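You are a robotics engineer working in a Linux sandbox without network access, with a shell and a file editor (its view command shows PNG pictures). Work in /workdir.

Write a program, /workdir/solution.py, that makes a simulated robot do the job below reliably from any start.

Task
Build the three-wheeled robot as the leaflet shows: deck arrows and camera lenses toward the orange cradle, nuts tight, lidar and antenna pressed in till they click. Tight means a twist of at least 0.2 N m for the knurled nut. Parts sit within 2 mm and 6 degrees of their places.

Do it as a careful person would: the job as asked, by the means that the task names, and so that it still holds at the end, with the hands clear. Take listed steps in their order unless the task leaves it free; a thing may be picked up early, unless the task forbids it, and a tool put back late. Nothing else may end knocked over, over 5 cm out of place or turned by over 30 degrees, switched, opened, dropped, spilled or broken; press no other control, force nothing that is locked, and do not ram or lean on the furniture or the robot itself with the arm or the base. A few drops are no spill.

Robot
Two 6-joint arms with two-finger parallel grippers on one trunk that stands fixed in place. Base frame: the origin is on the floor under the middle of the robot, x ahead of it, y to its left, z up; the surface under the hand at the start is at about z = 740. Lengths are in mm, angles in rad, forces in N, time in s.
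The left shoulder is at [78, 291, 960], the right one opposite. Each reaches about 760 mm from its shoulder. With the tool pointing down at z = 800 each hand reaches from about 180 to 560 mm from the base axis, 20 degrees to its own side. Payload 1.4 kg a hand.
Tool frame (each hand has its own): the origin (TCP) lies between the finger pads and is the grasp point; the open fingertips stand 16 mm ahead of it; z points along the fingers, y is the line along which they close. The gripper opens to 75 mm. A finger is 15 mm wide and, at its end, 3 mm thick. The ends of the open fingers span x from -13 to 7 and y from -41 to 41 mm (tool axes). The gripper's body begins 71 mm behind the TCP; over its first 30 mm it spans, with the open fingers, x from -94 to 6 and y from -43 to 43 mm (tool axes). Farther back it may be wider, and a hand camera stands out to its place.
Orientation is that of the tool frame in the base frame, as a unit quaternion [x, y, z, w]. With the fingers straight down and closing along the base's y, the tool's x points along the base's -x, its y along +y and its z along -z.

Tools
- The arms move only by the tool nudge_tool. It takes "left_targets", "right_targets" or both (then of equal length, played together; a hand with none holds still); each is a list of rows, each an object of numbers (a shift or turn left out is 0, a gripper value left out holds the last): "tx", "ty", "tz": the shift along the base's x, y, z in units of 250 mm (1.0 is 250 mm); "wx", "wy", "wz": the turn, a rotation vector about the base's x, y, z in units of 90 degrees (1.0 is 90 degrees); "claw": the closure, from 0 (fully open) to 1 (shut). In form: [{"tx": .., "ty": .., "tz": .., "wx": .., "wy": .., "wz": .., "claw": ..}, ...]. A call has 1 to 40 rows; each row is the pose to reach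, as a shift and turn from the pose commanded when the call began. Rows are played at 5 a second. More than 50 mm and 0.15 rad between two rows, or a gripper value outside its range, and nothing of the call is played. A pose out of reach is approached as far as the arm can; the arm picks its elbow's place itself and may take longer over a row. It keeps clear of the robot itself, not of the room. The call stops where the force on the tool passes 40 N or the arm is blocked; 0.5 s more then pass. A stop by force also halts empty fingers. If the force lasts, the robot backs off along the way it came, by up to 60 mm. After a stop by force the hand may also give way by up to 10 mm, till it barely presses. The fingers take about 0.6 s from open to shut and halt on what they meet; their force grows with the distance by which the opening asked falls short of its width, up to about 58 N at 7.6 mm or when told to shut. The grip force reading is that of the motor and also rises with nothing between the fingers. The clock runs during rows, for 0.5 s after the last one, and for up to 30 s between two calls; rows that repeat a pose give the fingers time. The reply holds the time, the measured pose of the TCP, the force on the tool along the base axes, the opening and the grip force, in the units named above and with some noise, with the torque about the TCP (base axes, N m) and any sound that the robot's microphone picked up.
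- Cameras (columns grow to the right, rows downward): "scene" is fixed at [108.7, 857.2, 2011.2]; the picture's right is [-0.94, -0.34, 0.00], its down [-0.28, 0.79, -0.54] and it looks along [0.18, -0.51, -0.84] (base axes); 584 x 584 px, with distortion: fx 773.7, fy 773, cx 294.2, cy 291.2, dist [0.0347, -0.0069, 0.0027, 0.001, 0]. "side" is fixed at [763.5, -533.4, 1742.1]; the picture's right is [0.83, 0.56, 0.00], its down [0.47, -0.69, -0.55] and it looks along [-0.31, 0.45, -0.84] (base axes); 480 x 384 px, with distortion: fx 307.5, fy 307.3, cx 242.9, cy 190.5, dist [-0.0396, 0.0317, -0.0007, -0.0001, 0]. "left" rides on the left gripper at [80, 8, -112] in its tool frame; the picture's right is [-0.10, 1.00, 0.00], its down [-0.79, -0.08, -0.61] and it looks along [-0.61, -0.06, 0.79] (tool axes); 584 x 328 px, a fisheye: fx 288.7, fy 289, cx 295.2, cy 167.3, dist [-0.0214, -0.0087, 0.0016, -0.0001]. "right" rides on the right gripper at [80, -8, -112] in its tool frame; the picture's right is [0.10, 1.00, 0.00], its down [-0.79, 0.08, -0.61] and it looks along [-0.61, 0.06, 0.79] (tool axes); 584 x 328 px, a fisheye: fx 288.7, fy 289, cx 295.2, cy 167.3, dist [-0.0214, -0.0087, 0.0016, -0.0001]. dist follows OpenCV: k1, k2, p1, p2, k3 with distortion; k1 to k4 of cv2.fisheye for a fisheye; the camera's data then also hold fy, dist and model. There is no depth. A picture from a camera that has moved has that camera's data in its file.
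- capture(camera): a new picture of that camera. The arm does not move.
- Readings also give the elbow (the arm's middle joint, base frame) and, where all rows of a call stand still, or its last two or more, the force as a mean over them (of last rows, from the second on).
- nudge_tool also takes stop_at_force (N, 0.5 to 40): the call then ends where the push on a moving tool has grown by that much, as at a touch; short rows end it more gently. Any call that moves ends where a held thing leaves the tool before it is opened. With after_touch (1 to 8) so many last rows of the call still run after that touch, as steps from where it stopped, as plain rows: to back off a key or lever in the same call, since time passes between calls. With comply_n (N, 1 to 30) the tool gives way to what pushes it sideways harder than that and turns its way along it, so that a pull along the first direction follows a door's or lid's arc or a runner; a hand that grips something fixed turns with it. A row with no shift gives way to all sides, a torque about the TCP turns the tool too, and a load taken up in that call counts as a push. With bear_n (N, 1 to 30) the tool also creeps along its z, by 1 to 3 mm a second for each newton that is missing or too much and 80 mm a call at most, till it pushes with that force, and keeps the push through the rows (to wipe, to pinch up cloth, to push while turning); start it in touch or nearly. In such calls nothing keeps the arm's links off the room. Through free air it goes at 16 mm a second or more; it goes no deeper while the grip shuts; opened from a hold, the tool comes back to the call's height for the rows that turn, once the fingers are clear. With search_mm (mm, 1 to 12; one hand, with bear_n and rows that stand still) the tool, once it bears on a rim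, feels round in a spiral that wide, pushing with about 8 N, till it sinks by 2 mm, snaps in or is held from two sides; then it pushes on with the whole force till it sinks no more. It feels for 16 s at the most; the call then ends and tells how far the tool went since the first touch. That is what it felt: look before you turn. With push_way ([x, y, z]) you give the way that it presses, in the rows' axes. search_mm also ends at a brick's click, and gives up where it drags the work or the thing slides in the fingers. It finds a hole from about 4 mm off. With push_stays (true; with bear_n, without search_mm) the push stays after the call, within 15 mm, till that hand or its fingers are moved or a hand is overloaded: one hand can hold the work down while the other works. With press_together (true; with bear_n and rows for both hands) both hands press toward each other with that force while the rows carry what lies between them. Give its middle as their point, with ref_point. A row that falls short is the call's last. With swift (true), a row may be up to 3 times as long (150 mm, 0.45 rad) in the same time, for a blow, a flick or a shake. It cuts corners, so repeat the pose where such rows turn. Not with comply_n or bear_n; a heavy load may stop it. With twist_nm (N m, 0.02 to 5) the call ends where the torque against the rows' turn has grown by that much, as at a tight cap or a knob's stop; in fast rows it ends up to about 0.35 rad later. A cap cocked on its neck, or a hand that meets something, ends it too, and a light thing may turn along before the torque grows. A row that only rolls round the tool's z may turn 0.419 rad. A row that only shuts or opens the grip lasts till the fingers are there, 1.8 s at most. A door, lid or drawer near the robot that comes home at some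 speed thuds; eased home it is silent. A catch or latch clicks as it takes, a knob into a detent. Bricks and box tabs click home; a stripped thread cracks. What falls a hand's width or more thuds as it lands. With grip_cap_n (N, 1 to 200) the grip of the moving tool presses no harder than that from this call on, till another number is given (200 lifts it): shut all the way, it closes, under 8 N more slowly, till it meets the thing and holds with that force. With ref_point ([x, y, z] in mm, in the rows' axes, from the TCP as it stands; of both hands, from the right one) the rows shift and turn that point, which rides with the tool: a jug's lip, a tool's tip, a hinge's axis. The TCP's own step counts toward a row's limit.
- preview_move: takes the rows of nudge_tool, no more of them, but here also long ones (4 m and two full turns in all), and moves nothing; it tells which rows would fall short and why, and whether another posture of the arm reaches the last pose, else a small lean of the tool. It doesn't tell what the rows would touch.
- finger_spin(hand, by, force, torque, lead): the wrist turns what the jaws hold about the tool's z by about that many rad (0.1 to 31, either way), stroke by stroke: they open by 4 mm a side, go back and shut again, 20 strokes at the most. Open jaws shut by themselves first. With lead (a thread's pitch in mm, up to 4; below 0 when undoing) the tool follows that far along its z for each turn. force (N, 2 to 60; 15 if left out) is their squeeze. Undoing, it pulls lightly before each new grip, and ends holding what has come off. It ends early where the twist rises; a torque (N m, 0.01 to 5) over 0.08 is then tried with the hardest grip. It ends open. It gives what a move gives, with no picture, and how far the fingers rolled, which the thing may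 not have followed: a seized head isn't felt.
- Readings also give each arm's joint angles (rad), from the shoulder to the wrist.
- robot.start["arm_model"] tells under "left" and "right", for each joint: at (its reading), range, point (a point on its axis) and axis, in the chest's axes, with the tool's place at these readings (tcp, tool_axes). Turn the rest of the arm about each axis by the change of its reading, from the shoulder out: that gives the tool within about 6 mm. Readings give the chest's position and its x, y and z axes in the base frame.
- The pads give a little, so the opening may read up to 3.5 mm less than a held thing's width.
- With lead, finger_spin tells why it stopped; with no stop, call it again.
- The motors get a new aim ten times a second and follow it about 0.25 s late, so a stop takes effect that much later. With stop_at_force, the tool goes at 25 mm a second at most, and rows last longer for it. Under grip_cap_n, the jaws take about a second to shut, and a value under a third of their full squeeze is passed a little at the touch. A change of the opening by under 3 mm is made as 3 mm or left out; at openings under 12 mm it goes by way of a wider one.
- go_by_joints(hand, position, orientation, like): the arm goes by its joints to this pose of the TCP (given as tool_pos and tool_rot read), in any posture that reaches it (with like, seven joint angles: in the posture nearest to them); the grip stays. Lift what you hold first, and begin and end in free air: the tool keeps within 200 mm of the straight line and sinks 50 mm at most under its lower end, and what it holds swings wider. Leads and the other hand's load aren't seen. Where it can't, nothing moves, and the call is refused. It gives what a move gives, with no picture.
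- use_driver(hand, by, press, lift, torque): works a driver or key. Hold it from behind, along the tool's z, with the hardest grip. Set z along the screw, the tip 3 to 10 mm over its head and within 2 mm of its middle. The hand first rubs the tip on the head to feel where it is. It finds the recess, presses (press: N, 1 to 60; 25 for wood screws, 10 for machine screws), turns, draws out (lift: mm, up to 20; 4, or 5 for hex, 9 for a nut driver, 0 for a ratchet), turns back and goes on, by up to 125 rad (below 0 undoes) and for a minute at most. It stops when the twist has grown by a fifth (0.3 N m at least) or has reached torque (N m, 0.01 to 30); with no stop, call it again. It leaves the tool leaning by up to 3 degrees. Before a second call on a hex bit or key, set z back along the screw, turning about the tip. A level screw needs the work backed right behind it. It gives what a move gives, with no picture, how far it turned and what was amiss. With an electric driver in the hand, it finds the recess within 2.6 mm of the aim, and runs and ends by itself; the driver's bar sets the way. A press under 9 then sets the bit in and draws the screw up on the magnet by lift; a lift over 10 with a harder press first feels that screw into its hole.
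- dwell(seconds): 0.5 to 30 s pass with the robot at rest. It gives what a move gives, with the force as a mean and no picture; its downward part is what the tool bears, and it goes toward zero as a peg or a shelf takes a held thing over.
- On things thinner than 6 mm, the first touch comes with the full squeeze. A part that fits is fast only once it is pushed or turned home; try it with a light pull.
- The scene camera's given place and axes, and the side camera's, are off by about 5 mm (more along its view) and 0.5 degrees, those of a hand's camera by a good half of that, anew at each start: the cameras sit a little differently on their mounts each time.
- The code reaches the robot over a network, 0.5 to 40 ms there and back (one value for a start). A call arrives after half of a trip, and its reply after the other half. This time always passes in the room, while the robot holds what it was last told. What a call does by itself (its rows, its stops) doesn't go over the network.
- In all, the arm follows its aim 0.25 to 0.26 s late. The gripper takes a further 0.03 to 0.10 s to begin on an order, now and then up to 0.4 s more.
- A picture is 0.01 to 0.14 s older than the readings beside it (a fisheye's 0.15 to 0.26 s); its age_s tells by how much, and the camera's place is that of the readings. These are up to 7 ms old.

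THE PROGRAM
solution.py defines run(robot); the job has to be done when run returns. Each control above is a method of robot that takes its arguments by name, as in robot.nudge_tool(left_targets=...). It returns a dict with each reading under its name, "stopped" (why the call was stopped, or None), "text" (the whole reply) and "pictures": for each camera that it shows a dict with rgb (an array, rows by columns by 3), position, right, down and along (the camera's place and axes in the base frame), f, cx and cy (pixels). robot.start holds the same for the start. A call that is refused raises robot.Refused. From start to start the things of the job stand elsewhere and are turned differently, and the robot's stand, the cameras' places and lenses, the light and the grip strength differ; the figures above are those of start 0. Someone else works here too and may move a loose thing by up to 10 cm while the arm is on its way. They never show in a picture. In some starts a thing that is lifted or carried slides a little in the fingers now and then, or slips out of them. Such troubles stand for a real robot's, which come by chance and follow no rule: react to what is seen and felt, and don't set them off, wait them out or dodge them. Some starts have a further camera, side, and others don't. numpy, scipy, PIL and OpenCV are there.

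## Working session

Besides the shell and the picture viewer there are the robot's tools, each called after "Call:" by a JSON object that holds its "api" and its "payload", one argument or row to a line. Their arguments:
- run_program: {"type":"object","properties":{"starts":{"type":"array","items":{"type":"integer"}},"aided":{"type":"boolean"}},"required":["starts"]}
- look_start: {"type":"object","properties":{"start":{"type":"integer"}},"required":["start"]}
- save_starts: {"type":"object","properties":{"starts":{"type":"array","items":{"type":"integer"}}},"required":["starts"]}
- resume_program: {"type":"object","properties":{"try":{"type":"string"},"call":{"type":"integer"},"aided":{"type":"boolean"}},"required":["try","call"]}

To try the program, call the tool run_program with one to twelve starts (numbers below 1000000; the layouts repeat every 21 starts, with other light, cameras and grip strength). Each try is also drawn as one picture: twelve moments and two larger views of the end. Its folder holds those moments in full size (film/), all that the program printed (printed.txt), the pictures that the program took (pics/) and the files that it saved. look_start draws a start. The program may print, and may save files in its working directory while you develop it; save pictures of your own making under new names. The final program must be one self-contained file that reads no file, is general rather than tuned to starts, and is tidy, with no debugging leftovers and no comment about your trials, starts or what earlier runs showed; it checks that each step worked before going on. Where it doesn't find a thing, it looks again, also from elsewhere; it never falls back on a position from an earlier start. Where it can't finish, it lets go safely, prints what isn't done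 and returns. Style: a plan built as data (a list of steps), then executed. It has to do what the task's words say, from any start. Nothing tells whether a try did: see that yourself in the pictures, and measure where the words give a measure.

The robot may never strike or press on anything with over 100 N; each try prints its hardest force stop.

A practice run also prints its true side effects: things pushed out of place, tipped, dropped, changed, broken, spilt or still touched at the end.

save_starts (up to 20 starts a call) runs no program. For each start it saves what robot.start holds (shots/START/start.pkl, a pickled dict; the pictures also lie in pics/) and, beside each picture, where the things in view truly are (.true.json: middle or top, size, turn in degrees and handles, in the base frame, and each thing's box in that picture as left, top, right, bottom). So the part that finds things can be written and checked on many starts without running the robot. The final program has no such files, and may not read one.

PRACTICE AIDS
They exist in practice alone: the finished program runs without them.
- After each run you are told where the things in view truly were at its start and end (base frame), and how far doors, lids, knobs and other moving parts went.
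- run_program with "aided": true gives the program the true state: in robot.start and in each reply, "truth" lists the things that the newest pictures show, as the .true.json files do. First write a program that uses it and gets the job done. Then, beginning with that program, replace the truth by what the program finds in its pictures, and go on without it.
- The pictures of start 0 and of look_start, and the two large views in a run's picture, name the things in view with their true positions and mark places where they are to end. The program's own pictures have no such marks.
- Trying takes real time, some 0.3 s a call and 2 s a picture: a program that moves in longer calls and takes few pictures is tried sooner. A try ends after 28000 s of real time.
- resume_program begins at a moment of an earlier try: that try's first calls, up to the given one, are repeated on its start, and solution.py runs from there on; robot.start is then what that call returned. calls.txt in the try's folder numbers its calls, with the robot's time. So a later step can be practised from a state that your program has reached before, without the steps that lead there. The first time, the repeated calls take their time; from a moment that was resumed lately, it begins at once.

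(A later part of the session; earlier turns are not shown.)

```bash
cd /workdir; cat src/i_grasps.py src/c_parts.py
```

```text
# ---------------------------------------------------------------- grasps and moves

HOVER, DETOUR = 45.0, 2.5
ACROSS = turn("z", np.pi / 2)
PAD = np.array([(4.9, 13.3), (-3.6, 13.3), (-22, -8), (4.9, -8)])
LOW_BALLS = np.array([(82, 0, -115, 18), (5, 0, 14.5, 1.5), (-3, 0, 14.5, 1.5), (-85, 0, -66, 14), (-44, 0, -165, 35)])

# Pairs of faces that the pads can take: the frame between them, whose y is the line of closing, then their
# distance and their half sizes along x and z. A cylinder is touched along a line, so one half size is 0.
HANDLES = {
    "drive": [(np.eye(4), 35.1, 13.5, 14.4),
              *((shift(29.2) @ turn("x", radians(roll)), 51.2, 9.5, 0) for roll in range(-36, 37, 9))],
    "short": [(np.eye(4), 14, 0, 15)],
    "long": [(np.eye(4), 14, 0, 25)],
    "lower": [(shift(-8.1, 0, 10) @ ACROSS, 42.4, 39, 6), (shift(52.1, 0, 7.5) @ ACROSS, 40.4, 31, 3.5),
              (shift(52.1, 0, 7.5), 62.4, 20, 3.5), *((shift(-8.1, y, 10), 2.3, 12, 6) for y in (-38.1, 38.1))],
    "upper": [*((shift(z=10.5) @ way, 37, 0, 6.5) for way in ROUND[:12]), (shift(57.9, 0, 7.5) @ ACROSS, 30.3, 36, 3.5)],
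    "nut": [(shift(z=11.65), 26.2, 0, 5.3)],
    "battery": [(shift(z=15) @ ACROSS, 35.3, 35.5, 15), (shift(z=15), 71, 17.6, 15)],
    "computer": [(shift(z=8.35) @ ACROSS, 33, 27.6, 8.35), (shift(z=8.35), 55.2, 16.5, 8.35)],
    "stereo": [(shift(z=14) @ ACROSS, 22.6, 14, 14), (shift(z=14), 64.6, 11.3, 14)],
    "lidar": [(shift(z=32.8), 46.2, 0, 10.5)],
    "antenna": [(shift(z=48), 8.3, 0, 20)],
}


class Grasps:
    """The tool poses, in a part's frame, at which the pads hold it firmly and nothing else of the hand touches it."""

    def __init__(self, kind):
        shape, found, pad = SHAPES[kind], [], ConvexHull(PAD).equations
        leans = turn("y", np.pi + radians(np.arange(-135, 136, 7.5)))
        for frame, width, half_x, half_z in HANDLES[kind]:
            face = np.array([(x, 0, z) for x in np.arange(-half_x, half_x + 0.1, 1.5) for z in np.arange(-half_z, half_z + 0.1, 0.5)])
            heights = np.linspace(-half_z, half_z, 2 * int(half_z / 6) + 3) if half_z else [0]
            anchors = [(0, 0, z) for z in heights] + [(x, 0, half_z / 2) for x in (5 - half_x, half_x - 5) if half_x > 15]
            depths = shift(z=[-4.5, -8, -11.5] if half_x * half_z == 0 else [-7.5, -11])[:, None, None, None]
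            tools = (pose(at=anchors)[:, None, None] @ leans[:, None] @ HALF_TURNS @ depths).reshape(-1, 4, 4)
            points = carry(inverse(tools), face)[..., ::2]
            touch = (points @ pad[:, :2].T + pad[:, 2] < 0).all(-1)[..., None]
            count = touch.sum(1) + 1e-6
            middle = (points * touch).sum(1) / count
            extent = np.sqrt(((points - middle[:, None]) ** 2 * touch).sum((1, 2)) / count[:, 0])
            tools = frame @ tools
            balls = placed(tools, hand_balls("left", width + 5))
            gap = (shape.distance(balls[..., :3].reshape(-1, 3)).reshape(len(tools), -1) - balls[..., 3]).min(1)
            lever = norm(tools[:, :3, 3] + 7 * tools[:, :3, 2] - shape.middle, axis=1)
            cost = ((3.5 / np.maximum(extent, 0.1)) ** 2 + (lever / 40) ** 2 + (max(width - 55, 0) / 9) ** 2
                    + 2 * (width < 6) + 2 * abs(frame[2, 1]) + 0.7 * (half_z == 0))
            found += [(tools[k], width, cost[k]) for k in np.flatnonzero((extent > 1.9) & (gap > 0.5))]
        tools, widths, costs = (np.array(column) for column in zip(*found))
        signs = ((KINDS[kind].turns[:, None] @ tools) * np.sqrt(np.arange(2, 18)).reshape(4, 4)).sum((2, 3)).min(0)
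        unlike = np.unique(signs.round(5), return_index=True)[1]
        self.tools, self.widths, self.costs = tools[unlike], widths[unlike], costs[unlike]


@dataclass
class Move:
    """One pick and one put of a part: at its seat if final, else on the bench."""
    arm: Arm
    grasp: np.ndarray
    width: float
    target: np.ndarray
    final: bool
    cost: float


class Planner:
    """Chooses hand and grasp for taking a part to its seat, or to a spot on the bench from which that is easier."""

    def __init__(self, rig):
        self.rig, self.sight, self.grasps = rig, rig.sight, {kind: Grasps(kind) for kind in HANDLES}

    def costs(self, body, frames, grasps, widths, rise=HOVER, careful=True):
        """For each arm, part frame and grasp, how awkward it is to come down on the part from that far above."""
        tools = frames[:, None] @ grasps
        low = (tools[..., 2, :] @ np.c_[LOW_BALLS[:, :3], np.ones(len(LOW_BALLS))].T - LOW_BALLS[:, 3]).min(-1)
        index = np.nonzero((low > BENCH) & (tools[..., 2, 2] < 0.05) & (abs(tools[..., 2, 1]) < 0.7))
        costs = np.full((2, *tools.shape[:2]), np.inf)
        for arm, cost in zip(self.rig.arms.values(), costs):
            ends = arm.joints_for(shift(z=[0, rise])[:, None] @ tools[index])
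            cost[index] = arm.strain(ends).mean(0) + 0.8 * (1 + tools[index][:, 2, 2]) + 2 * tools[index][:, 2, 1] ** 2
            if careful:
                space, gaps = Space(arm, skip=[body]), np.where(np.isfinite(cost), FAR, 0)
                for height, width in itertools.product(rise * np.linspace(0, 1, 3 + int(rise / 40)) ** 1.5, set(widths)):
                    open_ = np.argwhere((gaps > 0.7) & (widths == width))
                    for first in range(0, len(open_), 1000):
                        chunk = tuple(open_[first:first + 1000].T)
                        found = space.clearance(arm.joints_for(backed(tools[chunk], height)), min(width + 7, OPEN), loaded=False)
                        gaps[chunk] = np.minimum(gaps[chunk], np.nan_to_num(found))
                cost += np.where(gaps > 0.7, np.maximum(6 - gaps, 0) ** 2 / 14, np.inf)
        return costs

    def spots(self, body):
        """Part frames at free places, indexed by place and heading, then by turns that don't matter; and their costs."""
        sight, shape, known = self.sight, body.shape, KINDS[body.kind]
        places = np.c_[sight.random.uniform((215, -600), (620, 600), (600, 2)), np.full(600, BENCH)]
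        if body.kind in ("lower", "upper"):
            places[:80] = carry(sight.station, DECK_RACKS.repeat(40, 0) + sight.random.uniform(-1, 1, (80, 3)) * (28, 24, 0))
        reach = norm((shape.edge_points - shape.middle)[:, :2], axis=1).max()
        disc = np.mgrid[-96:97:12, -96:97:12, 9:10].reshape(3, -1).T
        disc = np.vstack([disc[norm(disc[:, :2], axis=1) < reach], *carry(ROUND, [(reach, 0, 9), (reach, 0, 60)])])
        balls = placed(pose(at=places), np.c_[disc, np.zeros(len(disc))])
        room = Space(self.rig.arms["left"], skip=[body]).gaps(balls, floor=1).min(1)
        room[:80] *= 2 if body.kind in ("lower", "upper") else 1
        room[~sight.on_bench(places, reach + 25)] = 0
        far = np.array([norm((places - arm_base(hand))[:, :2], axis=1) for hand in HANDS])
        chosen, free = [], room > 8.5
        for distance in [far.max(0), *far] * 6:
            if free.any():
                chosen.append(np.where(free, abs(distance - 400) / 10 - np.minimum(room, 25), np.inf).argmin())
                free &= norm(places - places[chosen[-1]], axis=1) > 30 + 3 * len(chosen)
        stance = known.stances[0] @ shift(*-shape.middle)
        stance = shift(z=-carry(stance, shape.corners)[:, 2].min()) @ stance
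        headings = UPRIGHT if len(known.turns) >= len(ROUND) else ROUND[:len(ROUND) // len(known.turns)]
        frames = pose(at=places[chosen])[:, None, None] @ headings[:, None] @ stance @ known.turns
        return frames.reshape(-1, len(known.turns), 4, 4), np.repeat(np.maximum(25 - room[chosen], 0) / 15, len(headings))

    def plan(self, body, seats, seat_costs, rise, whim):
        """The first move of the cheapest way to any of these seat frames; None if the part cannot be taken where it is.

        The costs of the picks are blurred by the whim, so that a further try is not the same as the last.
        """
        grasps, turns = self.grasps[body.kind], KINDS[body.kind].turns
        picks = self.costs(body, self.sight.where(body) @ turns, grasps.tools, grasps.widths)
        picks += whim * self.sight.random.random(picks.shape) + whim * self.sight.random.random((2, 1, 1))
        puts = self.costs(body, seats, grasps.tools, grasps.widths, rise) + seat_costs[:, None]
        ranks = [(costs.min((0, 1)) + grasps.costs) for costs in (picks, puts)]
        if not np.isfinite(ranks[0]).any():
            return None
        chosen = np.unique([np.argsort(rank)[:150] for rank in (*ranks, (picks.min(1) + puts.min(1)).min(0) + grasps.costs)])
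        picks, puts, effort = picks[..., chosen], puts[..., chosen], grasps.costs[chosen]
        tools, widths = grasps.tools[chosen], grasps.widths[chosen]
        taken, seated = picks.min(1) + effort, puts.min(1)
        onward = seated
        if (taken + seated).min() >= ranks[0].min() + ranks[1].min() + DETOUR:
            spots, spot_costs = self.spots(body)
            rests = self.costs(body, spots.reshape(-1, 4, 4), tools, widths, careful=False).reshape(2, *spots.shape[:2], len(chosen))
            checked = set()
            while len(spots):
                onward, rest = seated, rests.min(2)
                for _ in range(2):
                    values = (rest + (onward + effort)[:, None]).min((0, 2)) + spot_costs + DETOUR
                    detours = rest + values[:, None]
                    onward = np.minimum(seated, detours.min(1))
                side, grasp = np.unravel_index((taken + onward).argmin(), taken.shape)
                spot = detours[side, :, grasp].argmin()
                if spot in checked or seated[side, grasp] <= onward[side, grasp]:
                    break
                checked.add(spot)
                rests[:, spot] = self.costs(body, spots[spot], tools, widths)
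        total = taken + onward
        note("plan", body.kind, "direct", (taken + seated).min(), "best", total.min(), "pick", ranks[0].min(), "seat", ranks[1].min())  #dbg
        if not np.isfinite(total).any():
            raise Trouble(f"no grasp takes the {body.name} to its place")
        side, grasp = np.unravel_index(total.argmin(), total.shape)
        final = seated[side, grasp] <= onward[side, grasp]
        target = seats[puts[side, :, grasp].argmin()] if final else spots[spot, rests[side, spot, :, grasp].argmin()]
        spun = turns[picks[side, :, grasp].argmin()]
        return Move(self.rig.arms[HANDS[side]], spun @ tools[grasp], widths[grasp], target @ inverse(spun), final, total.min())

    def stroke(self, body, seat):
        """The arm, and its tool poses from the part's foot, for a long and easy clockwise turn of the part in its seat."""
        grasps, turns = self.grasps[body.kind], np.concatenate([ROUND[::-1]] * 2)
        costs = self.costs(body, pose(at=seat[:3, 3]) @ ROUND[::-1], grasps.tools, grasps.widths + 5, 8)
        costs = np.tile(costs, (1, 2, 1)) + grasps.costs
        best = np.inf, None, None
        for count in range(3, 16):
            spans = sliding_window_view(costs, count, 1)
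            effort = (spans.mean(-1) + 6) / (count - 1)
            side, first, grasp = np.unravel_index(effort.argmin(), effort.shape)
            if effort.min() < best[0]:
                best = effort.min(), self.rig.arms[HANDS[side]], turns[first:first + count] @ grasps.tools[grasp]
        if best[1] is None:
            raise Trouble(f"no hand can turn the {body.name}")
        return best[1:]

    def spot_for(self, arm):
        """Where the arm can set down what it holds."""
        body = arm.load
        spots, spot_costs = self.spots(body)
        frames, grasp = spots.reshape(-1, 4, 4), inverse(self.sight.belief.values[body])
        for careful in (True, False):
            costs = self.costs(body, frames, grasp[None], np.array([arm.opening]), careful=careful)[HANDS.index(arm.hand), :, 0]
            if np.isfinite(costs).any():
                return frames[(costs + spot_costs.repeat(spots.shape[1])).argmin()]
        raise Trouble(f"there is no place to set the {body.name} down")
# ---------------------------------------------------------------- the kit, the station and the hand

STUD_OUT, STUD_TOP = 66.0, 131.0
THIRDS = turn("z", np.arange(3) * 2 * np.pi / 3)
STATION = turn("z", np.pi)
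LYING = turn("y", np.pi / 2)
BENCH_AREA = np.array([(-235, -620), (465, 615)])
DECK_RACKS = np.array([(45, 235, 12), (45, -235, 12)])


def hexagon(far, near):
    half = (near - far / 2) / np.sin(np.pi / 3)
    return np.vstack(carry(THIRDS, [(far, -half, 0), (far, half, 0)]))[:, :2]


def cradle(material):
    return [box(xs, (side * inner, side * 22.2), (29.9, 41.3), material) for side in (-1, 1)
            for xs, inner in (((59.9, 96.2), 18.7), ((59.9, 63.3), 14.1), ((92.7, 96.2), 14.1))]


def rim(middle, half_x, half_y, top, material):
    """A rectangular frame on a deck, given by its inner half sizes."""
    wall = 2.25
    x0, x1, y = middle - half_x, middle + half_x, half_y + wall
    return [box(xs, ys, (3.5, top), material) for xs, ys in (
        ((x0 - wall, x0), (-y, y)), ((x1, x1 + wall), (-y, y)),
        ((x0 - wall, x1 + wall), (half_y, y)), ((x0 - wall, x1 + wall), (-y, -half_y)))]


def deck(material, arrows):
    solids = [cylinder(86.05, 0, 3.5, material, sides=72),
              *threefold([cylinder(3.25, 1, 3.55, "hole", (-STUD_OUT, 0), sides=12)])]
    for x, y in arrows:
        solids += [prism([(x, y - 13.2), (x, y + 13.2), (x + 15.6, y)], 1, 3.6, "orange"),
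                   box((x - 10.3, x), (y - 4.8, y + 4.8), (1, 3.6), "orange")]
    return solids


def spacer(half, material):
    return [cylinder(7, -half, half, material), cylinder(3.05, -half - 0.05, half + 0.05, "hole", sides=12)]


# Sections of a finger: z, x from, x to, gap to the pad's plane, thickness at the front and at the back.
FINGER = np.array([(14.3, -4.6, 6.6, 0, 2.7, 2), (-12.4, -28.9, 6.6, 0.35, 7.5, 3), (-40, -60, 7.1, 2.1, 18.4, 7)])


def finger(side):
    sections = [[(front, side * gap, z), (front, side * thick, z), (back, side * gap, z), (back, side * thin, z)]
                for z, back, front, gap, thick, thin in FINGER]
    return [(np.array(a + b), "gripper") for a, b in zip(sections, sections[1:])]


def racks():
    """The racks on the bench, from the middle of the jig, in which the chassis' orange cradle points along -x."""
    solids = [box((-158, -121), (165, 385), (0, 16), "fixture"), box((-188, -163), (-406, -135), (0, 6), "fixture"),
              box((-20, 110), (-408, -372), (0, 14.5), "fixture"), box((-25, 115), (-418, -360), (0, 4), "fixture")]
    solids += [box((-5, 95), (y - 5, y + 5), (0, 12), "fixture") for y in (-280, -190, 190, 280)]
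    solids += [cylinder(2.5, 6, 20, "steel", (-175, -155 - 46 * k), sides=8) for k in range(6)]
    return solids


CHASSIS = [prism(hexagon(96.7, 80), 25.9, 29.9, "plate"), *cradle("orange"), *threefold(cradle("black"))[6:],
           *threefold([cylinder(2.85, 29.9, 130.6, "steel", (-STUD_OUT, 0), sides=16)])]
JIG = [prism(hexagon(92.7, 75.8), 0, 25.9, "wood"),
       *threefold([box((-89.8, -81), (-14.75, 14.75), (26.4, 33.4), "dark"), box((-89.8, -75.8), (-14.75, 14.75), (0, 26.4), "wood")])]
SOLIDS = {
    "station": CHASSIS + JIG,
    "chassis": CHASSIS,
    "jig": JIG,
    "racks": racks(),
    "trunk": [box((-80, 167), (-433, 433), (798, 861), "unknown"), box((-80, 110), (-300, 300), (0, 798), "unknown"),
              cylinder(32, 861, 1900, "unknown", (-48, 0), sides=8),
              *(cylinder(46, 861, 985, "unknown", arm_base(hand)[:2], sides=8) for hand in HANDS)],
    "leaflet": [box((0, 192), (-210, 210), (0, 3), "paper"),
                *moved(turn("y", radians(29.5)), [box((0, 3), (-210, 210), (1, 303), "paper")]),
                (np.array([(x, y, z) for x, z in ((6, 3), (190, 3), (125, 210)) for y in (-140, 140)], float), "unknown")],
    "drive": [box((-13.55, 13.55), (-17.55, 17.55), (-14.45, 14.45), "alloy"),
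              *moved(LYING, [cylinder(11.9, -43.7, -13.55, "steel"), cylinder(11.9, -51.5, -43.7, "black"),
                             cylinder(25.6, 19, 39.5, "rubber"), cylinder(19, 19, 40, "blue")])],
    "short": spacer(15, "ink"),
    "long": spacer(25, "red"),
    "lower": [*deck("teal", [(-12.8, -62.2), (-12.8, 62.2)]), *rim(-8.1, 18.95, 36.95, 16, "rim"),
              *rim(52.1, 17.95, 28.95, 11, "rim")],
    "upper": [*deck("white", [(-27.5, -50.1)]), *rim(57.9, 12.9, 33.9, 11, "black"),
              cylinder(18.5, 3.5, 17, "black", sides=32), cylinder(10.1, 3.5, 17.05, "hole"),
              cylinder(7.5, 3.5, 12.6, "brass", (-30.2, 52)), cylinder(3.6, 3.5, 12.65, "hole", (-30.2, 52), sides=12)],
    "nut": [cylinder(13.1, 6.3, 17, "brass"), cylinder(5.9, 0, 6.3, "brass"), cylinder(2.8, -0.05, 17.05, "hole", sides=12)],
    "battery": [box((-17.65, 17.65), (-35.5, 35.5), (0, 30), "yellow"), box((-12, 12), (-25, 25), (1, 30.1), "label")],
    "computer": [box((-16.5, 16.5), (-27.6, 27.6), (0, 16.7), "purple"), box((-12.9, 12.9), (-22.5, 22.5), (16.7, 22), "fins")],
    "stereo": [box((-11.3, 11.3), (-32.3, 32.3), (0, 27.95), "case"), box((-11.25, 11.25), (-32.25, 32.25), (1, 28), "fixture"),
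               box((0, 11.4), (-30, 30), (10.9, 25.5), "black")],
    "lidar": [cylinder(9.1, 0, 8.3, "black"), cylinder(24.65, 8.3, 22.3, "dark", sides=32),
              cylinder(23.1, 22.3, 43.35, "black", sides=32), cylinder(23.05, 23, 43.4, "dark", sides=32)],
    "antenna": [cylinder(3.2, -8, 0, "brass", sides=12), cylinder(6.2, 0, 24.4, "black", sides=16),
                cylinder(4.6, 24.4, 78, "black", top_radius=3.6, sides=16)],
    "finger+": finger(1),
    "finger-": finger(-1),
    "palm": [box((-98, 10), (-66, 66), (-75, -38), "unknown"), cylinder(33, -260, -75, "unknown", (-44, 0), sides=8),
             box((-20, 68), (-12, 12), (-122, -106), "unknown")],
}
SHAPES = {kind: Shape(solids) for kind, solids in SOLIDS.items()}

UPRIGHT = np.eye(4)[None]
TUMBLES = np.concatenate([turn("x", radians([90, 180, 270])), turn("y", radians([90, 270]))])
ROUND = turn("z", np.arange(24) * np.pi / 12)
HALF_TURNS = turn("z", np.array([0, np.pi]))
ROUND_BOTH_WAYS = np.concatenate([ROUND, ROUND @ turn("x", np.pi)])


@dataclass
class Kind:
    """What the bodies of one shape have in common."""
    name: str
    stances: np.ndarray
    turns: np.ndarray
    tilts: float = radians(2)
    raised: float = 1.0
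    swing: float = np.pi


KINDS = {
    "station": Kind("chassis in its jig", STATION[None], UPRIGHT, radians(0.01), 0, 0.6),
    "leaflet": Kind("leaflet", UPRIGHT, UPRIGHT, radians(0.01), 0, 0.6),
    "lower": Kind("lower deck", UPRIGHT, UPRIGHT, radians(6)),
    "upper": Kind("upper deck", UPRIGHT, UPRIGHT, radians(6)),
    "battery": Kind("battery", UPRIGHT, HALF_TURNS),
    "computer": Kind("computer", UPRIGHT, HALF_TURNS),
    "drive": Kind("drive unit", turn("y", radians([-11.3, 0])), UPRIGHT, radians(12)),
    "lidar": Kind("lidar", UPRIGHT, ROUND),
    "antenna": Kind("antenna", np.array([np.eye(4), turn("y", radians(91))]), ROUND),
    "long": Kind("long spacer", np.array([np.eye(4), LYING]), ROUND_BOTH_WAYS, radians(6)),
    "nut": Kind("nut", UPRIGHT, ROUND),
    "stereo": Kind("stereo camera", UPRIGHT, UPRIGHT),
    "short": Kind("short spacer", np.array([np.eye(4), LYING]), ROUND_BOTH_WAYS, radians(6)),
}


def finger_balls():
    """Balls (x, y, z, radius) that fill the finger on the side of +y, its pad at y = 0."""
    balls = []
    for z in (14.5, 11, 7, 3, -2, -8, -15, -23, -32, -42, -52):
        back = np.interp(-z, (-16, 12.4, 40, 52), (-5, -29, -60, -96))
        radius = np.interp(-z, (-16, 12.4, 40, 52), (1.5, 3.7, 9.2, 12))
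        count = int((7 - back - 2 * radius) / max(4, 1.5 * radius)) + 2
        balls += [(x, radius, z, radius) for x in np.linspace(back + radius, 7 - radius, count)]
    return np.array(balls)


FINGER_BALLS = finger_balls()
PALM_BALLS = np.array([(x, y, -66, 12) for x in np.linspace(-85, -2, 6) for y in np.linspace(-32, 32, 5)]
                      + [(x, y, -88, 14) for x in np.linspace(-80, -8, 4) for y in (-29, 0, 29)]
                      + [(-44, 0, z, 31) for z in (-110, -135, -165)] + [(x, 0, -114, 7) for x in range(0, 70, 12)])


def hand_balls(hand, opening):
    """Balls that fill a hand, in its tool frame. They swell away from the tips, where the hand's place is less sure."""
    one = FINGER_BALLS + (0, opening / 2, 0, 0)
    balls = np.vstack([one, one * (1, -1, 1, 1), PALM_BALLS, (82, -8 * SIDE[hand], -115, 16)])
    balls[:, 3] += 0.025 * np.maximum(np.hypot(balls[:, 0], balls[:, 2]) - 30, 0)
    return balls


def link_balls(hand, joints):
    """Balls along the wrist and the arm, in the base frame."""
    frames = arm_frames(hand, joints)
    along = [(3, [(-64, 0, 72, 40), (0, 0, 30, 38), (0, 0, 0, 42)]),
             (2, [(0, 0, 0, 50), (-55, 0, 45, 52), *((-60, 0, z, 44) for z in (100, 150, 200))]),
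             (1, [(0, 0, 264 * u, 48) for u in (0.55, 0.78)])]
    return np.concatenate([placed(frames[link], np.array(balls, float)) for link, balls in along], -2)


def placed(frame, balls):
    middles = carry(frame, balls[:, :3])
    return np.concatenate([middles, np.broadcast_to(balls[:, 3:], middles.shape[:-1] + (1,))], -1)
```

```bash
cd /workdir; cat src/h_eyes.py; cat dev/tail.py; cat dev/m_full.py; cat n; ls runs | tail -5; ls runs/029*
```

```text
# ---------------------------------------------------------------- looking

KIT = {"lower": 1, "upper": 1, "battery": 1, "computer": 1, "drive": 3, "long": 3, "nut": 3,
       "lidar": 1, "stereo": 1, "antenna": 1, "short": 3}
SWEEP = [(-120, 170), (-130, 440), (70, 470), (230, 420), (190, 150)]


class Eyes:
    """Takes the cameras where they are needed, and keeps the list of bodies true to what they show."""

    def __init__(self, rig):
        self.rig, self.sight, self.album, self.chassis, self.faced, self.hints = rig, rig.sight, [], None, [], {}

    def parts(self, kind):
        return [body for body in self.sight.bodies if body.kind == kind]

    def missing(self):
        return [kind for kind, count in KIT.items() for _ in range(count - len(self.parts(kind)))]

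    def keep(self, count):
        """Drops all but the last pictures."""
        while len(self.album) > count:
            self.sight.forget(self.album.pop(0))

    def shoot(self, camera):
        """A new picture, by which the camera's place is corrected from what is built so far."""
        picture = self.rig.capture(camera)
        self.album.append(picture)
        self.keep(30)
        for body in self.sight.bodies:
            if body is self.chassis or body.seated and body.kind in ("lower", "upper"):
                self.sight.fit(picture, body)
        return picture

    def jostle(self, distance, degrees):
        """Allows for what is built having shifted and turned in the jig, in which it has some play."""
        built = [self.chassis, *(body for body in self.sight.bodies if body.seated)]
        self.sight.nudge(built, np.zeros(3), spread(distance, distance, 0.02, 0.02, 0.02, degrees))

    def look(self, arm, target, near, far, slope, space=None, **wishes):
        travel(arm, (space or Space(arm)).viewpoint(np.array(target, float), near, far, slope, **wishes))
        return self.shoot(arm.hand)

    def nearest_arm(self, point):
        return min(self.rig.arms.values(), key=lambda arm: norm(arm_base(arm.hand) - point) + 1000 * bool(arm.load))

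    def calibrate(self):
        """Finds the chassis, and learns from it how the arms and cameras truly stand."""
        sight = self.sight
        for heading in (1.05, 1.25, 0.85, 1.1):
            pictures = []
            for arm in self.rig.arms.values():
                travel(arm, PARKED[arm.hand] + (SIDE[arm.hand] * heading, 0, 0, 0, 0, 0))
                pictures.append(self.shoot(arm.hand))
            for picture in pictures:
                for finger in sight.fingers[picture.camera][:2]:
                    sight.fit(picture, finger)
            found = [found for picture in pictures for found in Search(sight, [picture]).candidates("station")[:1]]
            for frame, _, _ in sorted(found, key=lambda found: -found[2]):
                before = sight.belief.copy()
                chassis = sight.add("station", shift(*frame[:3, 3]) @ STATION, spread(35, 35, 0.01, 0.01, 0.01, 8))
                if all(sight.fit(picture, chassis, 0.6) for picture in pictures):
                    self.chassis = chassis
                    break
                sight.forget(chassis)
                sight.belief = before
            if self.chassis:
                break
        else:
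            raise Trouble("the chassis is not to be seen")
        sight.station = sight.where(self.chassis) @ STATION
        for arm in self.rig.arms.values():
            for roll, slope in ((-70, 60), (0, 75), (70, 45)):
                picture = self.look(arm, carry(sight.where(self.chassis), (0, 0, 40)), 270, 340, slope, roll=radians(roll))
                for finger in sight.fingers[arm.hand][:2]:
                    sight.fit(picture, finger)
        sight.station = sight.where(self.chassis) @ STATION
        self.chassis.kind, self.chassis.shape = "chassis", SHAPES["chassis"]
        for kind, frame in (("jig", sight.where(self.chassis)), ("racks", sight.station)):
            sight.tie(sight.add(kind, frame, np.eye(6)), self.chassis, frame, spread(0.3, 0.3, 0.1, 0.01, 0.01, 0.05))
        Search(sight, self.album).find("leaflet")

    def sweep(self):
        """Pictures of the whole bench."""
        for arm in self.rig.arms.values():
            for x, y in SWEEP:
                target = carry(self.sight.station, (x, -SIDE[arm.hand] * y, 0)) + self.sight.random.normal(size=3) * (20, 20, 0)
                with suppress(Trouble):
                    self.look(arm, target, 300, 460, 60)
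            travel(arm, PARKED[arm.hand])
        for camera in self.rig.fixed_cameras:
            self.shoot(camera)

    def search(self):
        """Looks in the pictures at hand for whatever is not known; tells whether all is known then."""
        search = Search(self.sight, self.album, self.hints)
        for kind in ["leaflet"] * (not self.parts("leaflet")) + self.missing():
            body = search.find(kind)
            note("found", kind, body and self.sight.where(body)[:3, 3])  #dbg
        return not self.missing()

    def survey(self):
        for _ in range(2):
            self.sweep()
            if self.search():
                break
        self.rig.floor = BENCH
        self.keep(0)

    def check(self, picture, *wanted):
        """Fits the loose parts that are near in the picture, and looks for those that are gone; tells whether none was."""
        sight, gone = self.sight, []
        for body in sorted(sight.bodies, key=lambda body: -body.shape.radius):
            if body.kind in KIT and not body.seated and not body.hand:
                gain, area = sight.presence(picture, body)
                if body in wanted or area > 300:
                    if gain < -0.8 or sight.fit(picture, body, 0.4) == 0 and (gain < 0.3 or body in wanted):
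                        gone.append(body)
            elif body in wanted:
                sight.fit(picture, body, 0.4)
        if gone:
            self.relocate(gone)
        return not gone

    def relocate(self, bodies):
        """Looks for these parts anew: first round where they were, then all over the bench."""
        places = [self.sight.where(body)[:3, 3] for body in bodies]
        note("relocate", [body.kind for body in bodies], places)  #dbg
        for body in bodies:
            self.sight.forget(body)
        self.keep(1)
        self.rig.floor = BENCH + 60
        for place in places[:3]:
            ways = []
            for slope in (70, 45):
                picture = self.look(self.nearest_arm(place), (*place[:2], BENCH + 20), 300, 420, slope, unlike=ways)
                ways.append(self.sight.where(picture)[:3, 2])
        if self.search():
            self.rig.floor = BENCH
        else:
            self.survey()

    def face(self, body):
        """Tells the stereo camera's front from its back by the lighter strip under its lenses."""
        sight, evidence, ways = self.sight, 0, []
        patches = np.array([[(11.45, y, z) for y in np.linspace(-half, half, 9) for z in heights]
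                            for half, heights in ((25, (3.5, 5.5, 7.5)), (12, (15, 18, 21)))])
        for _ in range(4):
            frame = sight.where(body)
            picture = self.look(self.nearest_arm(frame[:3, 3]), carry(frame, body.shape.middle), 200, 340, 40,
                                unlike=[frame[:3, 1]] * 3 + ways)
            if not self.check(picture, body):
                return
            camera = inverse(sight.where(body)) @ sight.where(picture)
            side = np.sign(camera[0, 3])
            points = carry(inverse(camera), patches * (side, 1, 1))
            pixels, depth = picture.pixels(points), norm(points, axis=2)
            seen = picture.shows(pixels) & (sight.cast(picture, unit(points).reshape(-1, 3))[0].reshape(depth.shape) > depth - 2)
            if seen.mean(1).min() > 0.4:
                strip, panel = (np.median(row[mask]) for row, mask in zip(sample(picture.tones, pixels)[..., 0], seen))
                evidence += side * np.clip(np.log(strip / panel) / 0.2 - 1, -1, 1) * abs(unit(camera[:3, 3])[0])
                note("face", side, np.log(strip / panel), evidence, camera[:3, 3])  #dbg
            if abs(evidence) > 0.45:
                break
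            ways = [sight.where(picture)[:3, 2]]
        if evidence < 0:
            sight.belief.values[body] = sight.belief.values[body] @ HALF_TURNS[1]
        self.faced.append(body)


# ======================================================================== dev tail
import pickle, time, traceback, io, base64, zlib, os
np.set_printoptions(precision=2, suppress=True, linewidth=220)
_T0 = time.time(); _NOTES = []; _TAPE = None
def _fmt(a):
    if isinstance(a, (float, np.floating)): return f"{a:.2f}"
    if isinstance(a, (list, tuple)): return "(" + " ".join(_fmt(b) for b in a) + ")"
    return str(a)
def note(*a):
    _NOTES.append(f"[{len(_TAPE.log) - 1 + _TAPE.base if _TAPE else 0} {time.time() - _T0:.0f}s] " + " ".join(_fmt(b) for b in a))
    if ECHO: print(_NOTES[-1])
ECHO = False
class Tape:
    def __init__(s, robot):
        s._r = robot; s.start = robot.start; s.Refused = robot.Refused; s.base = 0
        s.log = [("start", {}, s.slim(robot.start), 0)]; s.spent = 0
    def slim(s, r):
        r = dict(r)
        if "pictures" in r:
            r["pictures"] = {c: {**p, "rgb": cv2.imencode(".png", np.asarray(p["rgb"]))[1].tobytes()} for c, p in r["pictures"].items()}
        return r
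    def __getattr__(s, name):
        def call(**kw):
            t = time.time()
            try: r = getattr(s._r, name)(**kw)
            except s.Refused as e:
                s.log.append((name, kw, {"refused": str(e)}, time.time() - t)); note("REFUSED", name, e); raise
            s.log.append((name, kw, s.slim(r), time.time() - t)); s.spent += time.time() - t
            return r
        return call
class _P(pickle.Pickler):
    def persistent_id(s, o):
        if isinstance(o, type) and globals().get(o.__name__) is o and o.__module__ == Trouble.__module__: return ("g", o.__name__)
        if isinstance(o, Shape):
            for k, v in SHAPES.items():
                if v is o: return ("s", k)
        if isinstance(o, Tape): return ("r", 0)
class _U(pickle.Unpickler):
    def persistent_load(s, i): return globals()[i[1]] if i[0] == "g" else SHAPES[i[1]] if i[0] == "s" else _TAPE
def freeze(o):
    f = io.BytesIO(); _P(f).dump(o); return zlib.compress(f.getvalue(), 1)
def thaw(b): return _U(io.BytesIO(zlib.decompress(b))).load()
def checkpoint(o, name=""):
    if SAVE:
        n = len(_TAPE.log) - 1 + _TAPE.base
        open(f"state_{n}.bin", "wb").write(freeze(o)); note("checkpoint", name)
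SAVE = True
_final_run = globals().get("run")
def run(robot):
    global _TAPE
    _TAPE = Tape(robot)
    try: dev_main(_TAPE)
    except BaseException:
        note(traceback.format_exc()); print(traceback.format_exc()[-300:])
    finally:
        pickle.dump(_TAPE.log, open("tape.pkl", "wb")); open("notes.txt", "w").write("\n".join(_NOTES) + "\n")
        print(f"calls {len(_TAPE.log) - 1} pics {sum(e[0] == 'capture' for e in _TAPE.log)} real {time.time() - _T0:.0f}s in calls {_TAPE.spent:.0f}s")
def dev_main(robot): _final_run(robot)
#!/bin/bash
# n [run] [grep -v pattern]: short notes of a run
d=$(ls -d /workdir/runs/${1:-}* | tail -1); echo $d; grep -v " fit \|candidate\|found ${2:+\\|$2}" $d/notes.txt | sed 's/  */ /g' | cut -c1-${W:-200}
025_start14
026_start14
027_start11
028_start16
029_start16
calls.txt
film
film.png
notes.txt
pics
printed.txt
solution.py
state_168.bin
state_206.bin
state_246.bin
state_284.bin
state_322.bin
state_356.bin
state_395.bin
state_515.bin
state_550.bin
state_583.bin
state_61.bin
state_620.bin
state_650.bin
state_91.bin
tape.pkl
```

```bash
cd /workdir; W=200 ./n 029 "rub\| see\|checkpoint\|gripped\|pick miss\|plan \|creep" | awk '$1>=700' | head -70
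```

```text
[61 124s] === STEP 0 drive
[61 124s] move left 35.10 True [345.3 -20.28 785.01] [ 15.78 22.15 138.71 35.91 10.81 -55.87] [-42.87 56.84 62.76 66.17 5.55 -42.3 ]
[82 182s] approach [-1.34 -0.08 5.2 3. 3.75 -0.1 ] lean [ 2.96 3.81 -0. ]
[85 189s] down [ -0.81 -0.35 -10.85 0.29 0.13 -0.02] 0.55 to 0.00
[91 196s] verify 0.63 [ 0.34 -0.48 0.31 -0.88 -0.49 -0.01] 0.62 [ 0.35 -0.53 0.37 -1.13 -0.51 0.04]
[91 197s] === STEP 1 drive
[91 197s] move left 51.20 True [462.07 -88.3 785. ] [ 22.42 43.71 103.68 -8.69 5.72 10.54] [-43.96 65.05 50.7 35.4 8.51 13.96]
[113 241s] TROUBLE the left arm does not reach that far
[123 272s] set down [-3.49 -1.68 -0.54 -0.34 0.53 0.13]
[128 277s] move left 51.20 True [462.24 -87.87 785. ] [ 32.26 21.73 156.31 -46.25 -6.26 -1.82] [-43.19 57.07 68.86 17.9 10.62 13.29]
[152 327s] approach [-1.8 -1.59 5.6 1.78 4.58 -0.19] lean [ 1.84 4.46 -0. ]
[162 353s] down [ -0.15 -0.51 -10.63 -0.03 0.48 -0.06] 0.77 to 0.00
[168 360s] verify 0.62 [-0.56 0.46 0.33 0.58 0. 1.03] 0.62 [-0.59 0.49 0.37 0.59 0.03 1.11]
[168 361s] === STEP 2 drive
[168 361s] move left 35.10 True [462.39 47.68 785. ] [ 22.37 51.46 78.02 40.66 -11.79 -5.62] [-27.33 54.25 66.78 59.31 0.42 -87.4 ]
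[189 409s] approach [-3.09 -0.38 6.05 4.92 0.79 0.04] lean [ 4.78 0.65 -0. ]
[200 433s] down [ 0.7 1.08 -11.84 -0.28 -0.16 -0.03] -0.44 to 0.00
[206 439s] verify 0.70 [ 0.28 -0.52 0.43 -0.1 0.19 -0.55] 0.69 [ 0.24 -0.53 0.52 0.07 0.33 -0.49]
[206 439s] === STEP 3 short
[206 441s] move left 14 True [489.49 -19.73 784.99] [-32.39 73.49 48.88 19.08 39.01 37.43] [-35.18 41.25 109.27 -22.42 7.97 5.53]
[233 477s] approach [-1.89 -1.55 1.78 -2.45 -4.22 0. ] lean [-2.38 -4.14 0. ]
[240 495s] down [ 1.93 -0.47 -101.79 -0.64 -0.36 0. ] -0.79 to 0.00
[246 501s] verify 0.67 [ 0.05 -0.01 0.12 -1.05 -0.24 0. ] 0.68 [-0.09 -0.22 0.46 -1.78 -0.01 0. ]
[246 502s] === STEP 4 short
[246 505s] move right 14 True [391.09 37.03 785.03] [ 55.86 60.39 70.02 57.18 -15.94 63.19] [ 34.94 53.16 76.87 49.77 -15.75 95.56]
[270 554s] approach [-1.41 1. 3.65 3.33 -3.53 -0. ] lean [ 3.35 -3.4 -0. ]
[278 580s] down [ 1.42 2.4 -100.64 -0.1 0.04 0. ] 0.36 to 0.00
[284 588s] verify 0.82 [-0.01 -0.02 0.02 0.08 -0. -0. ] 0.82 [-0.02 -0. 0.06 0.26 -0.07 -0. ]
[284 589s] === STEP 5 short
[284 592s] move right 14 True [390.08 -77.61 785.02] [ 3.01 81.12 35.65 58.26 -29.8 103.16] [ 16.05 41.68 106.27 32.55 -30.34 91.9 ]
[309 647s] approach [-2.46 0.08 2.74 2.35 -4.19 -0. ] lean [ 2.33 -4.17 -0. ]
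[316 681s] down [ 0.98 -0.13 -100.88 0.42 -0.15 -0. ] 0.12 to 0.00
[322 689s] verify 0.87 [-0.53 -0.24 0.19 0.24 -0.02 -0. ] 0.87 [-0.61 -0.45 0.08 0.41 -0.03 -0. ]
[322 690s] === STEP 6 lower
[322 690s] move left 42.40 True [423.78 -21.36 799.99] [-8.72 43.76 92.08 41.25 22.38 80.87] [-38.93 47.87 72.82 45. 17.9 48.96]
[344 739s] approach [-2.34 -0.09 3.6 -0.01 1.21 -0.26] lean [ 0. 1.16 -0. ]
[350 764s] down [ 0.66 -1.1 -71.25 -0.08 0.31 0.45] -0.25 to 0.00
[356 775s] verify 0.75 [ 0.05 0.12 -0.47 -0.29 -0.2 -0.64] 0.75 [ 0.05 0.1 -0.51 -0.21 -0.19 -0.71]
[356 775s] === STEP 7 computer
[356 776s] move left 33.00 True [371.83 -21.86 804.71] [ -5.58 71.64 42.63 43.75 -19.13 -39.33] [-41.63 33.16 97.9 28.27 22.23 43.57]
[382 831s] approach [-0.87 -0.53 5.56 1.6 2.76 0.08] lean [ 1.64 2.79 -0. ]
[386 853s] down [-0.75 -0.03 -6.11 -0.1 0.25 0.31] 0.89 to 0.00
[389 861s] centre [-0. -0.98 -0.39 0.26 0.19 -0.33]
[395 873s] verify 0.72 [-0.51 -1.06 0.33 -0.8 1.51 -0.52] 0.72 [-0.63 -1.12 0.33 -0.9 1.84 -0.66]
[395 874s] === STEP 8 battery
[395 874s] move left 35.30 True [431.95 -21.26 804.46] [14.14 40.61 97.89 29.36 7.85 30.73] [-40.99 52.46 59.82 58.24 11.7 47.65]
[417 916s] approach [-2.25 -0.28 5.1 1.4 2.99 -0.16] lean [ 1.44 2.94 -0. ]
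[425 967s] down [ 0.31 0.53 -8.83 -0.13 -0.4 -0.01] 3.17 to 0.00
[429 983s] centre [-0.42 -0.64 -2.7 0.04 0.1 0.01]
[435 1001s] verify 0.75 [-0.52 -0.44 -2.56 0.13 0.07 -0.07] 0.77 [-0.68 -0.57 -2.79 0.08 0.43 -0.12]
[439 1008s] verify 0.72 [-0.55 -0.49 -2.58 -0.02 0.2 -0.05] 0.74 [-0.65 -0.57 -2.73 -0.1 0.47 -0.06]
[442 1014s] verify 0.72 [-0.56 -0.49 -2.63 -0.08 0.11 -0.07] 0.73 [-0.64 -0.6 -2.76 -0.19 0.3 -0.06]
[442 1014s] TROUBLE the battery does not sit right
[443 1017s] move right 35.30 True [432.24 -21.01 804.52] [ 38.62 51.81 62.12 62.33 -6.93 -51.29] [ 38.6 52.18 62.08 62.34 -6.97 -51.25]
[456 1041s] down [ 0.64 -0.4 -9.83 0.28 -0.42 0.11] 2.17 to 0.00
[458 1047s] centre [-0.76 0.17 -3.78 -1.03 0.21 0.02]
[463 1061s] verify 0.80 [-0.31 -0.53 -2.44 -0.93 -0.61 -0.08] 0.83 [-0.57 0.97 -4.5 -0.2 -0.29 -0.09]
[466 1065s] verify 0.76 [-0.56 -0.45 -2.58 -0.88 0.02 -0.09] 0.77 [-0.56 -0.43 -2.81 -0.98 0.11 -0.19]
[469 1072s] verify 0.73 [-0.57 -0.43 -2.52 -0.74 0.1 -0.09] 0.74 [-0.54 -0.46 -2.66 -0.85 0.13 -0.16]
[469 1072s] TROUBLE the battery does not sit right
[470 1075s] move left 35.30 True [432.16 -20.99 804.6 ] [-38.98 47.07 69.59 49.55 17.13 48.57] [-38.74 46.73 70.93 48.17 17.94 48.78]
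[480 1095s] down [ 0.54 1.24 -9.66 0.17 -0.3 0.13] 2.34 to 0.00
[482 1100s] centre [-0.74 -1.36 -2.88 0.08 -0.06 0.22]
[483 1106s] centred [ 0.41 0.08 -2.86 0.16 -0.08 0.56]
[488 1113s] verify 0.83 [-0.47 -0.23 -2.2 0.19 -0.49 0.2 ] 0.85 [-0.73 -1.6 -3.52 -0.27 -0.12 0.22]
[492 1123s] verify 0.76 [-0.66 -0.27 -2.26 0.23 0.05 0.23] 0.77 [-0.74 -0.35 -2.41 0.2 0.26 0.22]
[495 1127s] verify 0.74 [-0.65 -0.19 -2.26 0.23 0.1 0.25] 0.75 [-0.63 -0.22 -2.37 0.22 0.11 0.27]
[495 1127s] TROUBLE the battery does not sit right
[496 1130s] move left 35.30 True [431.98 -20.83 804.45] [-38.63 46.53 70.81 48.48 18.11 49.2 ] [-38.75 46.79 70.86 48.28 17.91 48.82]
[506 1148s] down [ 0.3 -0.51 -10.4 -0.16 0.09 -0.3 ] 1.60 to 0.00
```

```bash
cd /workdir; W=210 ./n 029 "rub\| see\|checkpoint\|gripped\|pick miss\|plan " | awk -F'[[ ]' '$2>=650' | head -90
```

```text
[650 1594s] verify 0.80 [-0.15 0.72 -0.7 0.02 -0.19 -0.03] 0.81 [-0.13 0.73 -0.76 0.02 -0.17 -0.04]
[650 1595s] === STEP 13 nut
[650 1595s] move right 26.20 True [489.6 -21.87 864.58] [ 7.18 22.65 136.77 26.14 -28.5 -98.76] [36.91 46.51 63.87 51.35 22.48 48.26]
[672 1652s] approach [-1.51 0.39 0.6 1.96 -3.13 -0. ] lean [ 1.91 -3.31 -0. ]
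[682 1705s] verify 0.87 [-0.38 -0. 0.54 0.05 0.58 0. ] 0.88 [-0.46 0.06 0.59 0.13 0.69 0. ]
[692 1755s] turned 0 10 -0.08 M (0.08 0.10 0.07) F (1.20 0.20 3.80) 25.70 11.10 lag [ 0.42 0.52 0.93 -0.25 0.67 1.24] off [-1.8 0.59 0.97]
[694 1794s] turned 1 10 0.02 M (-0.01 0.08 0.09) F (-6.50 -5.80 -0.10) 25.70 12.00 lag [ 0.42 1.25 -0.8 1.18 0.9 2.26] off [-0.74 0.73 2.05]
[696 1836s] turned 2 10 -0.02 M (0.01 0.12 0.06) F (-6.30 -5.10 0.80) 26.10 13.90 lag [ 0.32 1.32 -0.72 0.91 1.29 2.06] off [0.8 0.51 0.53]
[699 1860s] height 5.04
[700 1884s] turned 3 10 0.00 M (0.05 0.09 0.07) F (-4.90 -5.80 -0.60) 25.70 9.30 lag [ 0.48 0.53 1.02 -0.15 0.96 2.14] off [-1.85 0.77 1.4 ]
[702 1930s] turned 4 10 0.00 M (-0.03 0.10 0.07) F (-5.70 -6.00 -0.20) 26.50 14.50 lag [ 0.33 0.29 1.11 -0.21 1.56 2.14] off [1.82 0.95 1.06]
[704 1968s] turned 5 10 0.02 M (0.04 0.04 0.09) F (-6.70 -5.60 0.00) 26.10 9.50 lag [ 0.43 1.35 -1.07 1.29 1.29 2.14] off [0.58 0.6 2.12]
[707 1988s] height 3.81
[708 2015s] turned 6 10 0.03 M (0.04 0.15 0.10) F (-6.90 -7.40 -0.40) 26.10 13.50 lag [ 0.36 2.19 -2.45 1.91 1.48 1.63] off [1.58 0.38 1.1 ]
[710 2061s] turned 7 10 -0.01 M (0.02 0.15 0.06) F (3.60 2.40 4.30) 25.70 14.30 lag [ 0.42 0.15 1.51 -0.61 0.49 1.11] off [-2.11 0.67 1.73]
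[712 2106s] turned 8 10 0.00 M (-0.01 0.12 0.07) F (-5.50 -6.60 1.10) 26.50 15.00 lag [ 0.3 1.4 -1.16 1.27 1.3 2.26] off [1.64 0.46 1.54]
[715 2130s] height 2.61
[716 2153s] turned 9 10 0.02 M (0.01 0.09 0.09) F (-5.60 -7.80 0.60) 25.70 14.20 lag [ 0.53 1.6 -1.2 1.34 0.99 2.13] off [-1.48 0.52 1.78]
[718 2186s] turned 10 10 -0.03 M (0.00 0.11 0.04) F (-5.30 -4.30 0.10) 26.50 14.80 lag [ 0.17 1.14 -0.66 0.81 1.27 1.94] off [2.62 0.47 0.97]
[720 2221s] turned 11 10 0.01 M (0.00 0.08 0.08) F (-7.10 -5.60 -0.30) 26.10 16.00 lag [ 0.28 1.37 -0.83 0.94 1.45 2.05] off [1.59 0.49 0.31]
[723 2237s] height 1.51
[724 2257s] turned 12 10 0.04 M (0.05 0.10 0.11) F (-6.80 -6.50 0.40) 25.70 9.80 lag [ 0.42 1.53 -1.09 1.14 1.48 2.06] off [0.9 0.38 1.13]
[726 2304s] turned 13 10 0.03 M (-0.04 0.12 0.10) F (-6.90 -7.00 -0.20) 26.50 14.80 lag [ 0.34 1.83 -1.8 1.69 1.19 2.31] off [0.53 0.28 0.99]
[728 2348s] creep 9 0.30 M (-0.02 0.04 0.06)
[729 2359s] turned 14 10 -0.03 M (0.02 0.09 0.05) F (-5.40 -5.50 -0.20) 25.70 9.00 lag [ 0.37 1.61 -1.19 1.44 1.17 2.77] off [-0.22 0.69 0.5 ]
[732 2382s] height 0.25
[733 2393s] creep 1 0.21 M (0.02 -0.05 0.06)
[734 2401s] creep 2 0.17 M (0.09 0.04 0.05)
[735 2411s] creep 3 0.13 M (-0.03 -0.02 0.07)
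[736 2421s] creep 4 0.09 M (0.01 -0.03 0.08)
[737 2429s] creep 5 0.05 M (-0.04 0.01 0.06)
[738 2438s] creep 6 0.00 M (0.09 -0.05 0.04)
[739 2445s] creep 7 -0.04 M (0.03 0.08 0.05)
[740 2452s] creep 8 -0.08 M (0.00 0.04 0.11)
[741 2460s] creep 9 -0.12 M (0.00 0.08 0.10)
[742 2468s] turned 15 10 0.00 M (0.01 0.11 0.07) F (-4.60 -5.40 0.00) 26.50 14.20 lag [ 0.39 1.17 -0.74 1.44 1.87 4.38] off [2.18 0.86 1.62]
[743 2474s] TEXT (right hand out of reach, approached as far as the arm can: row 1 (row 1: the arm can't take that pose from this posture; short by 0.0 mm and 0.052 rad))
[743 2474s] TROUBLE the right arm was stopped: right hand out of reach, approached as far as the arm can
[747 2481s] move right 26.20 True [489.64 -22.17 864.54] [-17.8 30.16 123.05 30.26 24.65 95.87] [ 32.15 47.3 61.92 49.95 -5.35 -11.15]
[770 2537s] approach [-0.27 -0.62 4.97 2.08 -3.72 0. ] lean [ 1.88 -3.33 -0. ]
[790 2772s] missed [ 2.09 -3.41 4.79 -0.95 -1.65 0. ]
[800 2826s] approach [-0.67 -0.58 4.06 1.83 -3.42 0. ] lean [ 1.9 -3.31 -0. ]
[819 3043s] missed [ 3.19 -4.71 4.78 1.85 -3.62 0. ]
[828 3093s] approach [-0.63 -1.61 4.25 2.05 -3.86 0.01] lean [ 1.9 -3.31 -0. ]
[847 3289s] missed [ 2.43 -2.55 4.89 1.77 -1.98 0. ]
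[856 3343s] approach [-2.64 -0.28 4.26 2.02 -3.25 0.01] lean [ 1.9 -3.31 -0. ]
[879 3624s] missed [ 2.52 -2.03 5.1 1.52 -2.04 0. ]
[883 3654s] TROUBLE the nut does not go into its seat
[893 3692s] set down [-0.46 -1.92 -0.31 -0.3 0.22 -0.07]
[898 3700s] move left 26.20 True [489.47 -21.14 864.62] [-47.87 30.23 120.17 29.17 22.93 87.82] [-36.09 54.73 46.63 57.99 9.53 22.21]
[905 3721s] relocate (stereo) ([ 315.62 -355.96 738.31])
[912 3738s] move left 26.20 True [489.54 -21.18 864.59] [-48.5 21.56 140.31 -9.26 12.75 21.64] [-32.94 54.6 47.74 60.37 25.38 53.13]
[935 3812s] approach [-1.01 1.6 3.45 -2.22 -3.34 0. ] lean [-1.92 -3.3 0. ]
[959 4157s] missed [ 3.22 1.45 4.13 -1.73 -3.03 0. ]
[968 4221s] approach [-1.58 1.38 3.78 -1.93 -3.41 0. ] lean [-1.93 -3.3 0. ]
[988 4414s] missed [ 4.11 9.27 4.41 -1.46 -4.14 0. ]
[997 4473s] approach [-2. -0.21 3.94 -2.11 -3.38 0. ] lean [-1.93 -3.29 0. ]
[1019 4700s] missed [ 3.81 4.89 4.65 -1.66 -3.45 0. ]
[1028 4739s] approach [-1.27 1.44 3.6 -2.01 -3.34 0. ] lean [-1.94 -3.29 0. ]
[1049 4934s] missed [ 3.42 -8.34 4.33 -2.12 -3.09 0. ]
[1053 4952s] TROUBLE the nut does not go into its seat
[1063 4972s] set down [-4.61 3.9 -0.2 0.91 0.83 -0.01]
[1068 4977s] move right 26.20 True [490.27 -22.39 864.58] [ 67.65 68.59 56.8 72.92 12.81 -35.5 ] [ 20.96 56.4 52.03 70.31 -22.71 96.81]
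[1091 5036s] approach [-2.44 0.74 2.86 2.08 -3.17 0. ] lean [ 1.89 -3.32 -0. ]
[1109 5198s] missed [ 3.45 5.34 3.49 3.29 -3.46 0. ]
[1118 5245s] approach [-2.88 0.82 3.8 1.9 -3.15 0. ] lean [ 1.89 -3.32 -0. ]
[1136 5373s] missed [ 3.28 -2. 3.68 -0.52 -4.71 0. ]
[1145 5414s] approach [-0.97 -1.2 3.05 1.97 -3.41 0. ] lean [ 1.89 -3.32 -0. ]
[1162 5553s] missed [ 3.53 -8.16 4.04 -0.59 -5.71 0. ]
[1171 5597s] approach [-0.92 -1.09 3.96 1.87 -3.35 -0. ] lean [ 1.89 -3.32 -0. ]
[1185 5716s] missed [ 3.84 3.03 3.67 -0.65 -4.15 -0. ]
[1189 5738s] TROUBLE the nut does not go into its seat
[1199 5769s] set down [ 1.44 1.06 0.44 0.5 -0.5 0.05]
[1204 5775s] move right 26.20 True [489.75 -21.91 864.57] [-34.38 25.07 133.42 24.34 32.71 93.34] [ 28.17 49.8 57.99 58. -26.64 -57.82]
[1225 5847s] approach [-1.19 -0.12 4.56 2.03 -3.65 -0. ] lean [ 1.89 -3.32 -0. ]
[1248 6141s] missed [ 3.93 -5.45 5.25 1.62 -3.62 -0. ]
[1257 6192s] approach [-1.12 0.17 4.42 1.95 -3.32 -0. ] lean [ 1.9 -3.32 -0. ]
[1275 6425s] missed [ 3.43 9.24 4.71 1.52 -3.21 -0. ]
[1284 6476s] approach [ 0.36 0.69 4.09 2.21 -3.47 -0. ] lean [ 1.9 -3.31 -0. ]
[1303 6687s] missed [ 3.68 -9.27 4.85 1.86 -3.44 -0. ]
[1312 6739s] approach [-0.97 -0.62 5.6 2.05 -3.54 -0. ] lean [ 1.9 -3.31 -0. ]
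[1332 6967s] missed [ 5.14 2.95 5.1 2.44 -3.75 -0. ]
[1336 6994s] TROUBLE the nut does not go into its seat
[1346 7036s] set down [ 0.95 -1.82 -0.03 -0.54 -0.16 0.01]
[1351 7043s] move right 26.20 True [490.25 -21.26 864.52] [ 59.72 51.79 91.97 58.58 4.89 -14.27] [ 21.06 56.67 51.59 70.56 -22.8 96.78]
[1373 7124s] approach [-1.92 1.72 3.85 1.69 -2.2 -0. ] lean [ 1.9 -3.31 -0. ]
[1393 7361s] missed [ 3.68 1.3 4.45 2.35 -2.17 -0. ]
[1402 7434s] approach [-0.44 -0.31 4.33 2.27 -3.72 -0.01] lean [ 1.9 -3.31 -0. ]
[1418 7611s] missed [ 4.5 5.91 3.43 6.17 -4.19 -0.01]
[1427 7649s] approach [-0.64 -1.46 3.71 2. -3.4 -0. ] lean [ 1.91 -3.31 -0. ]
```

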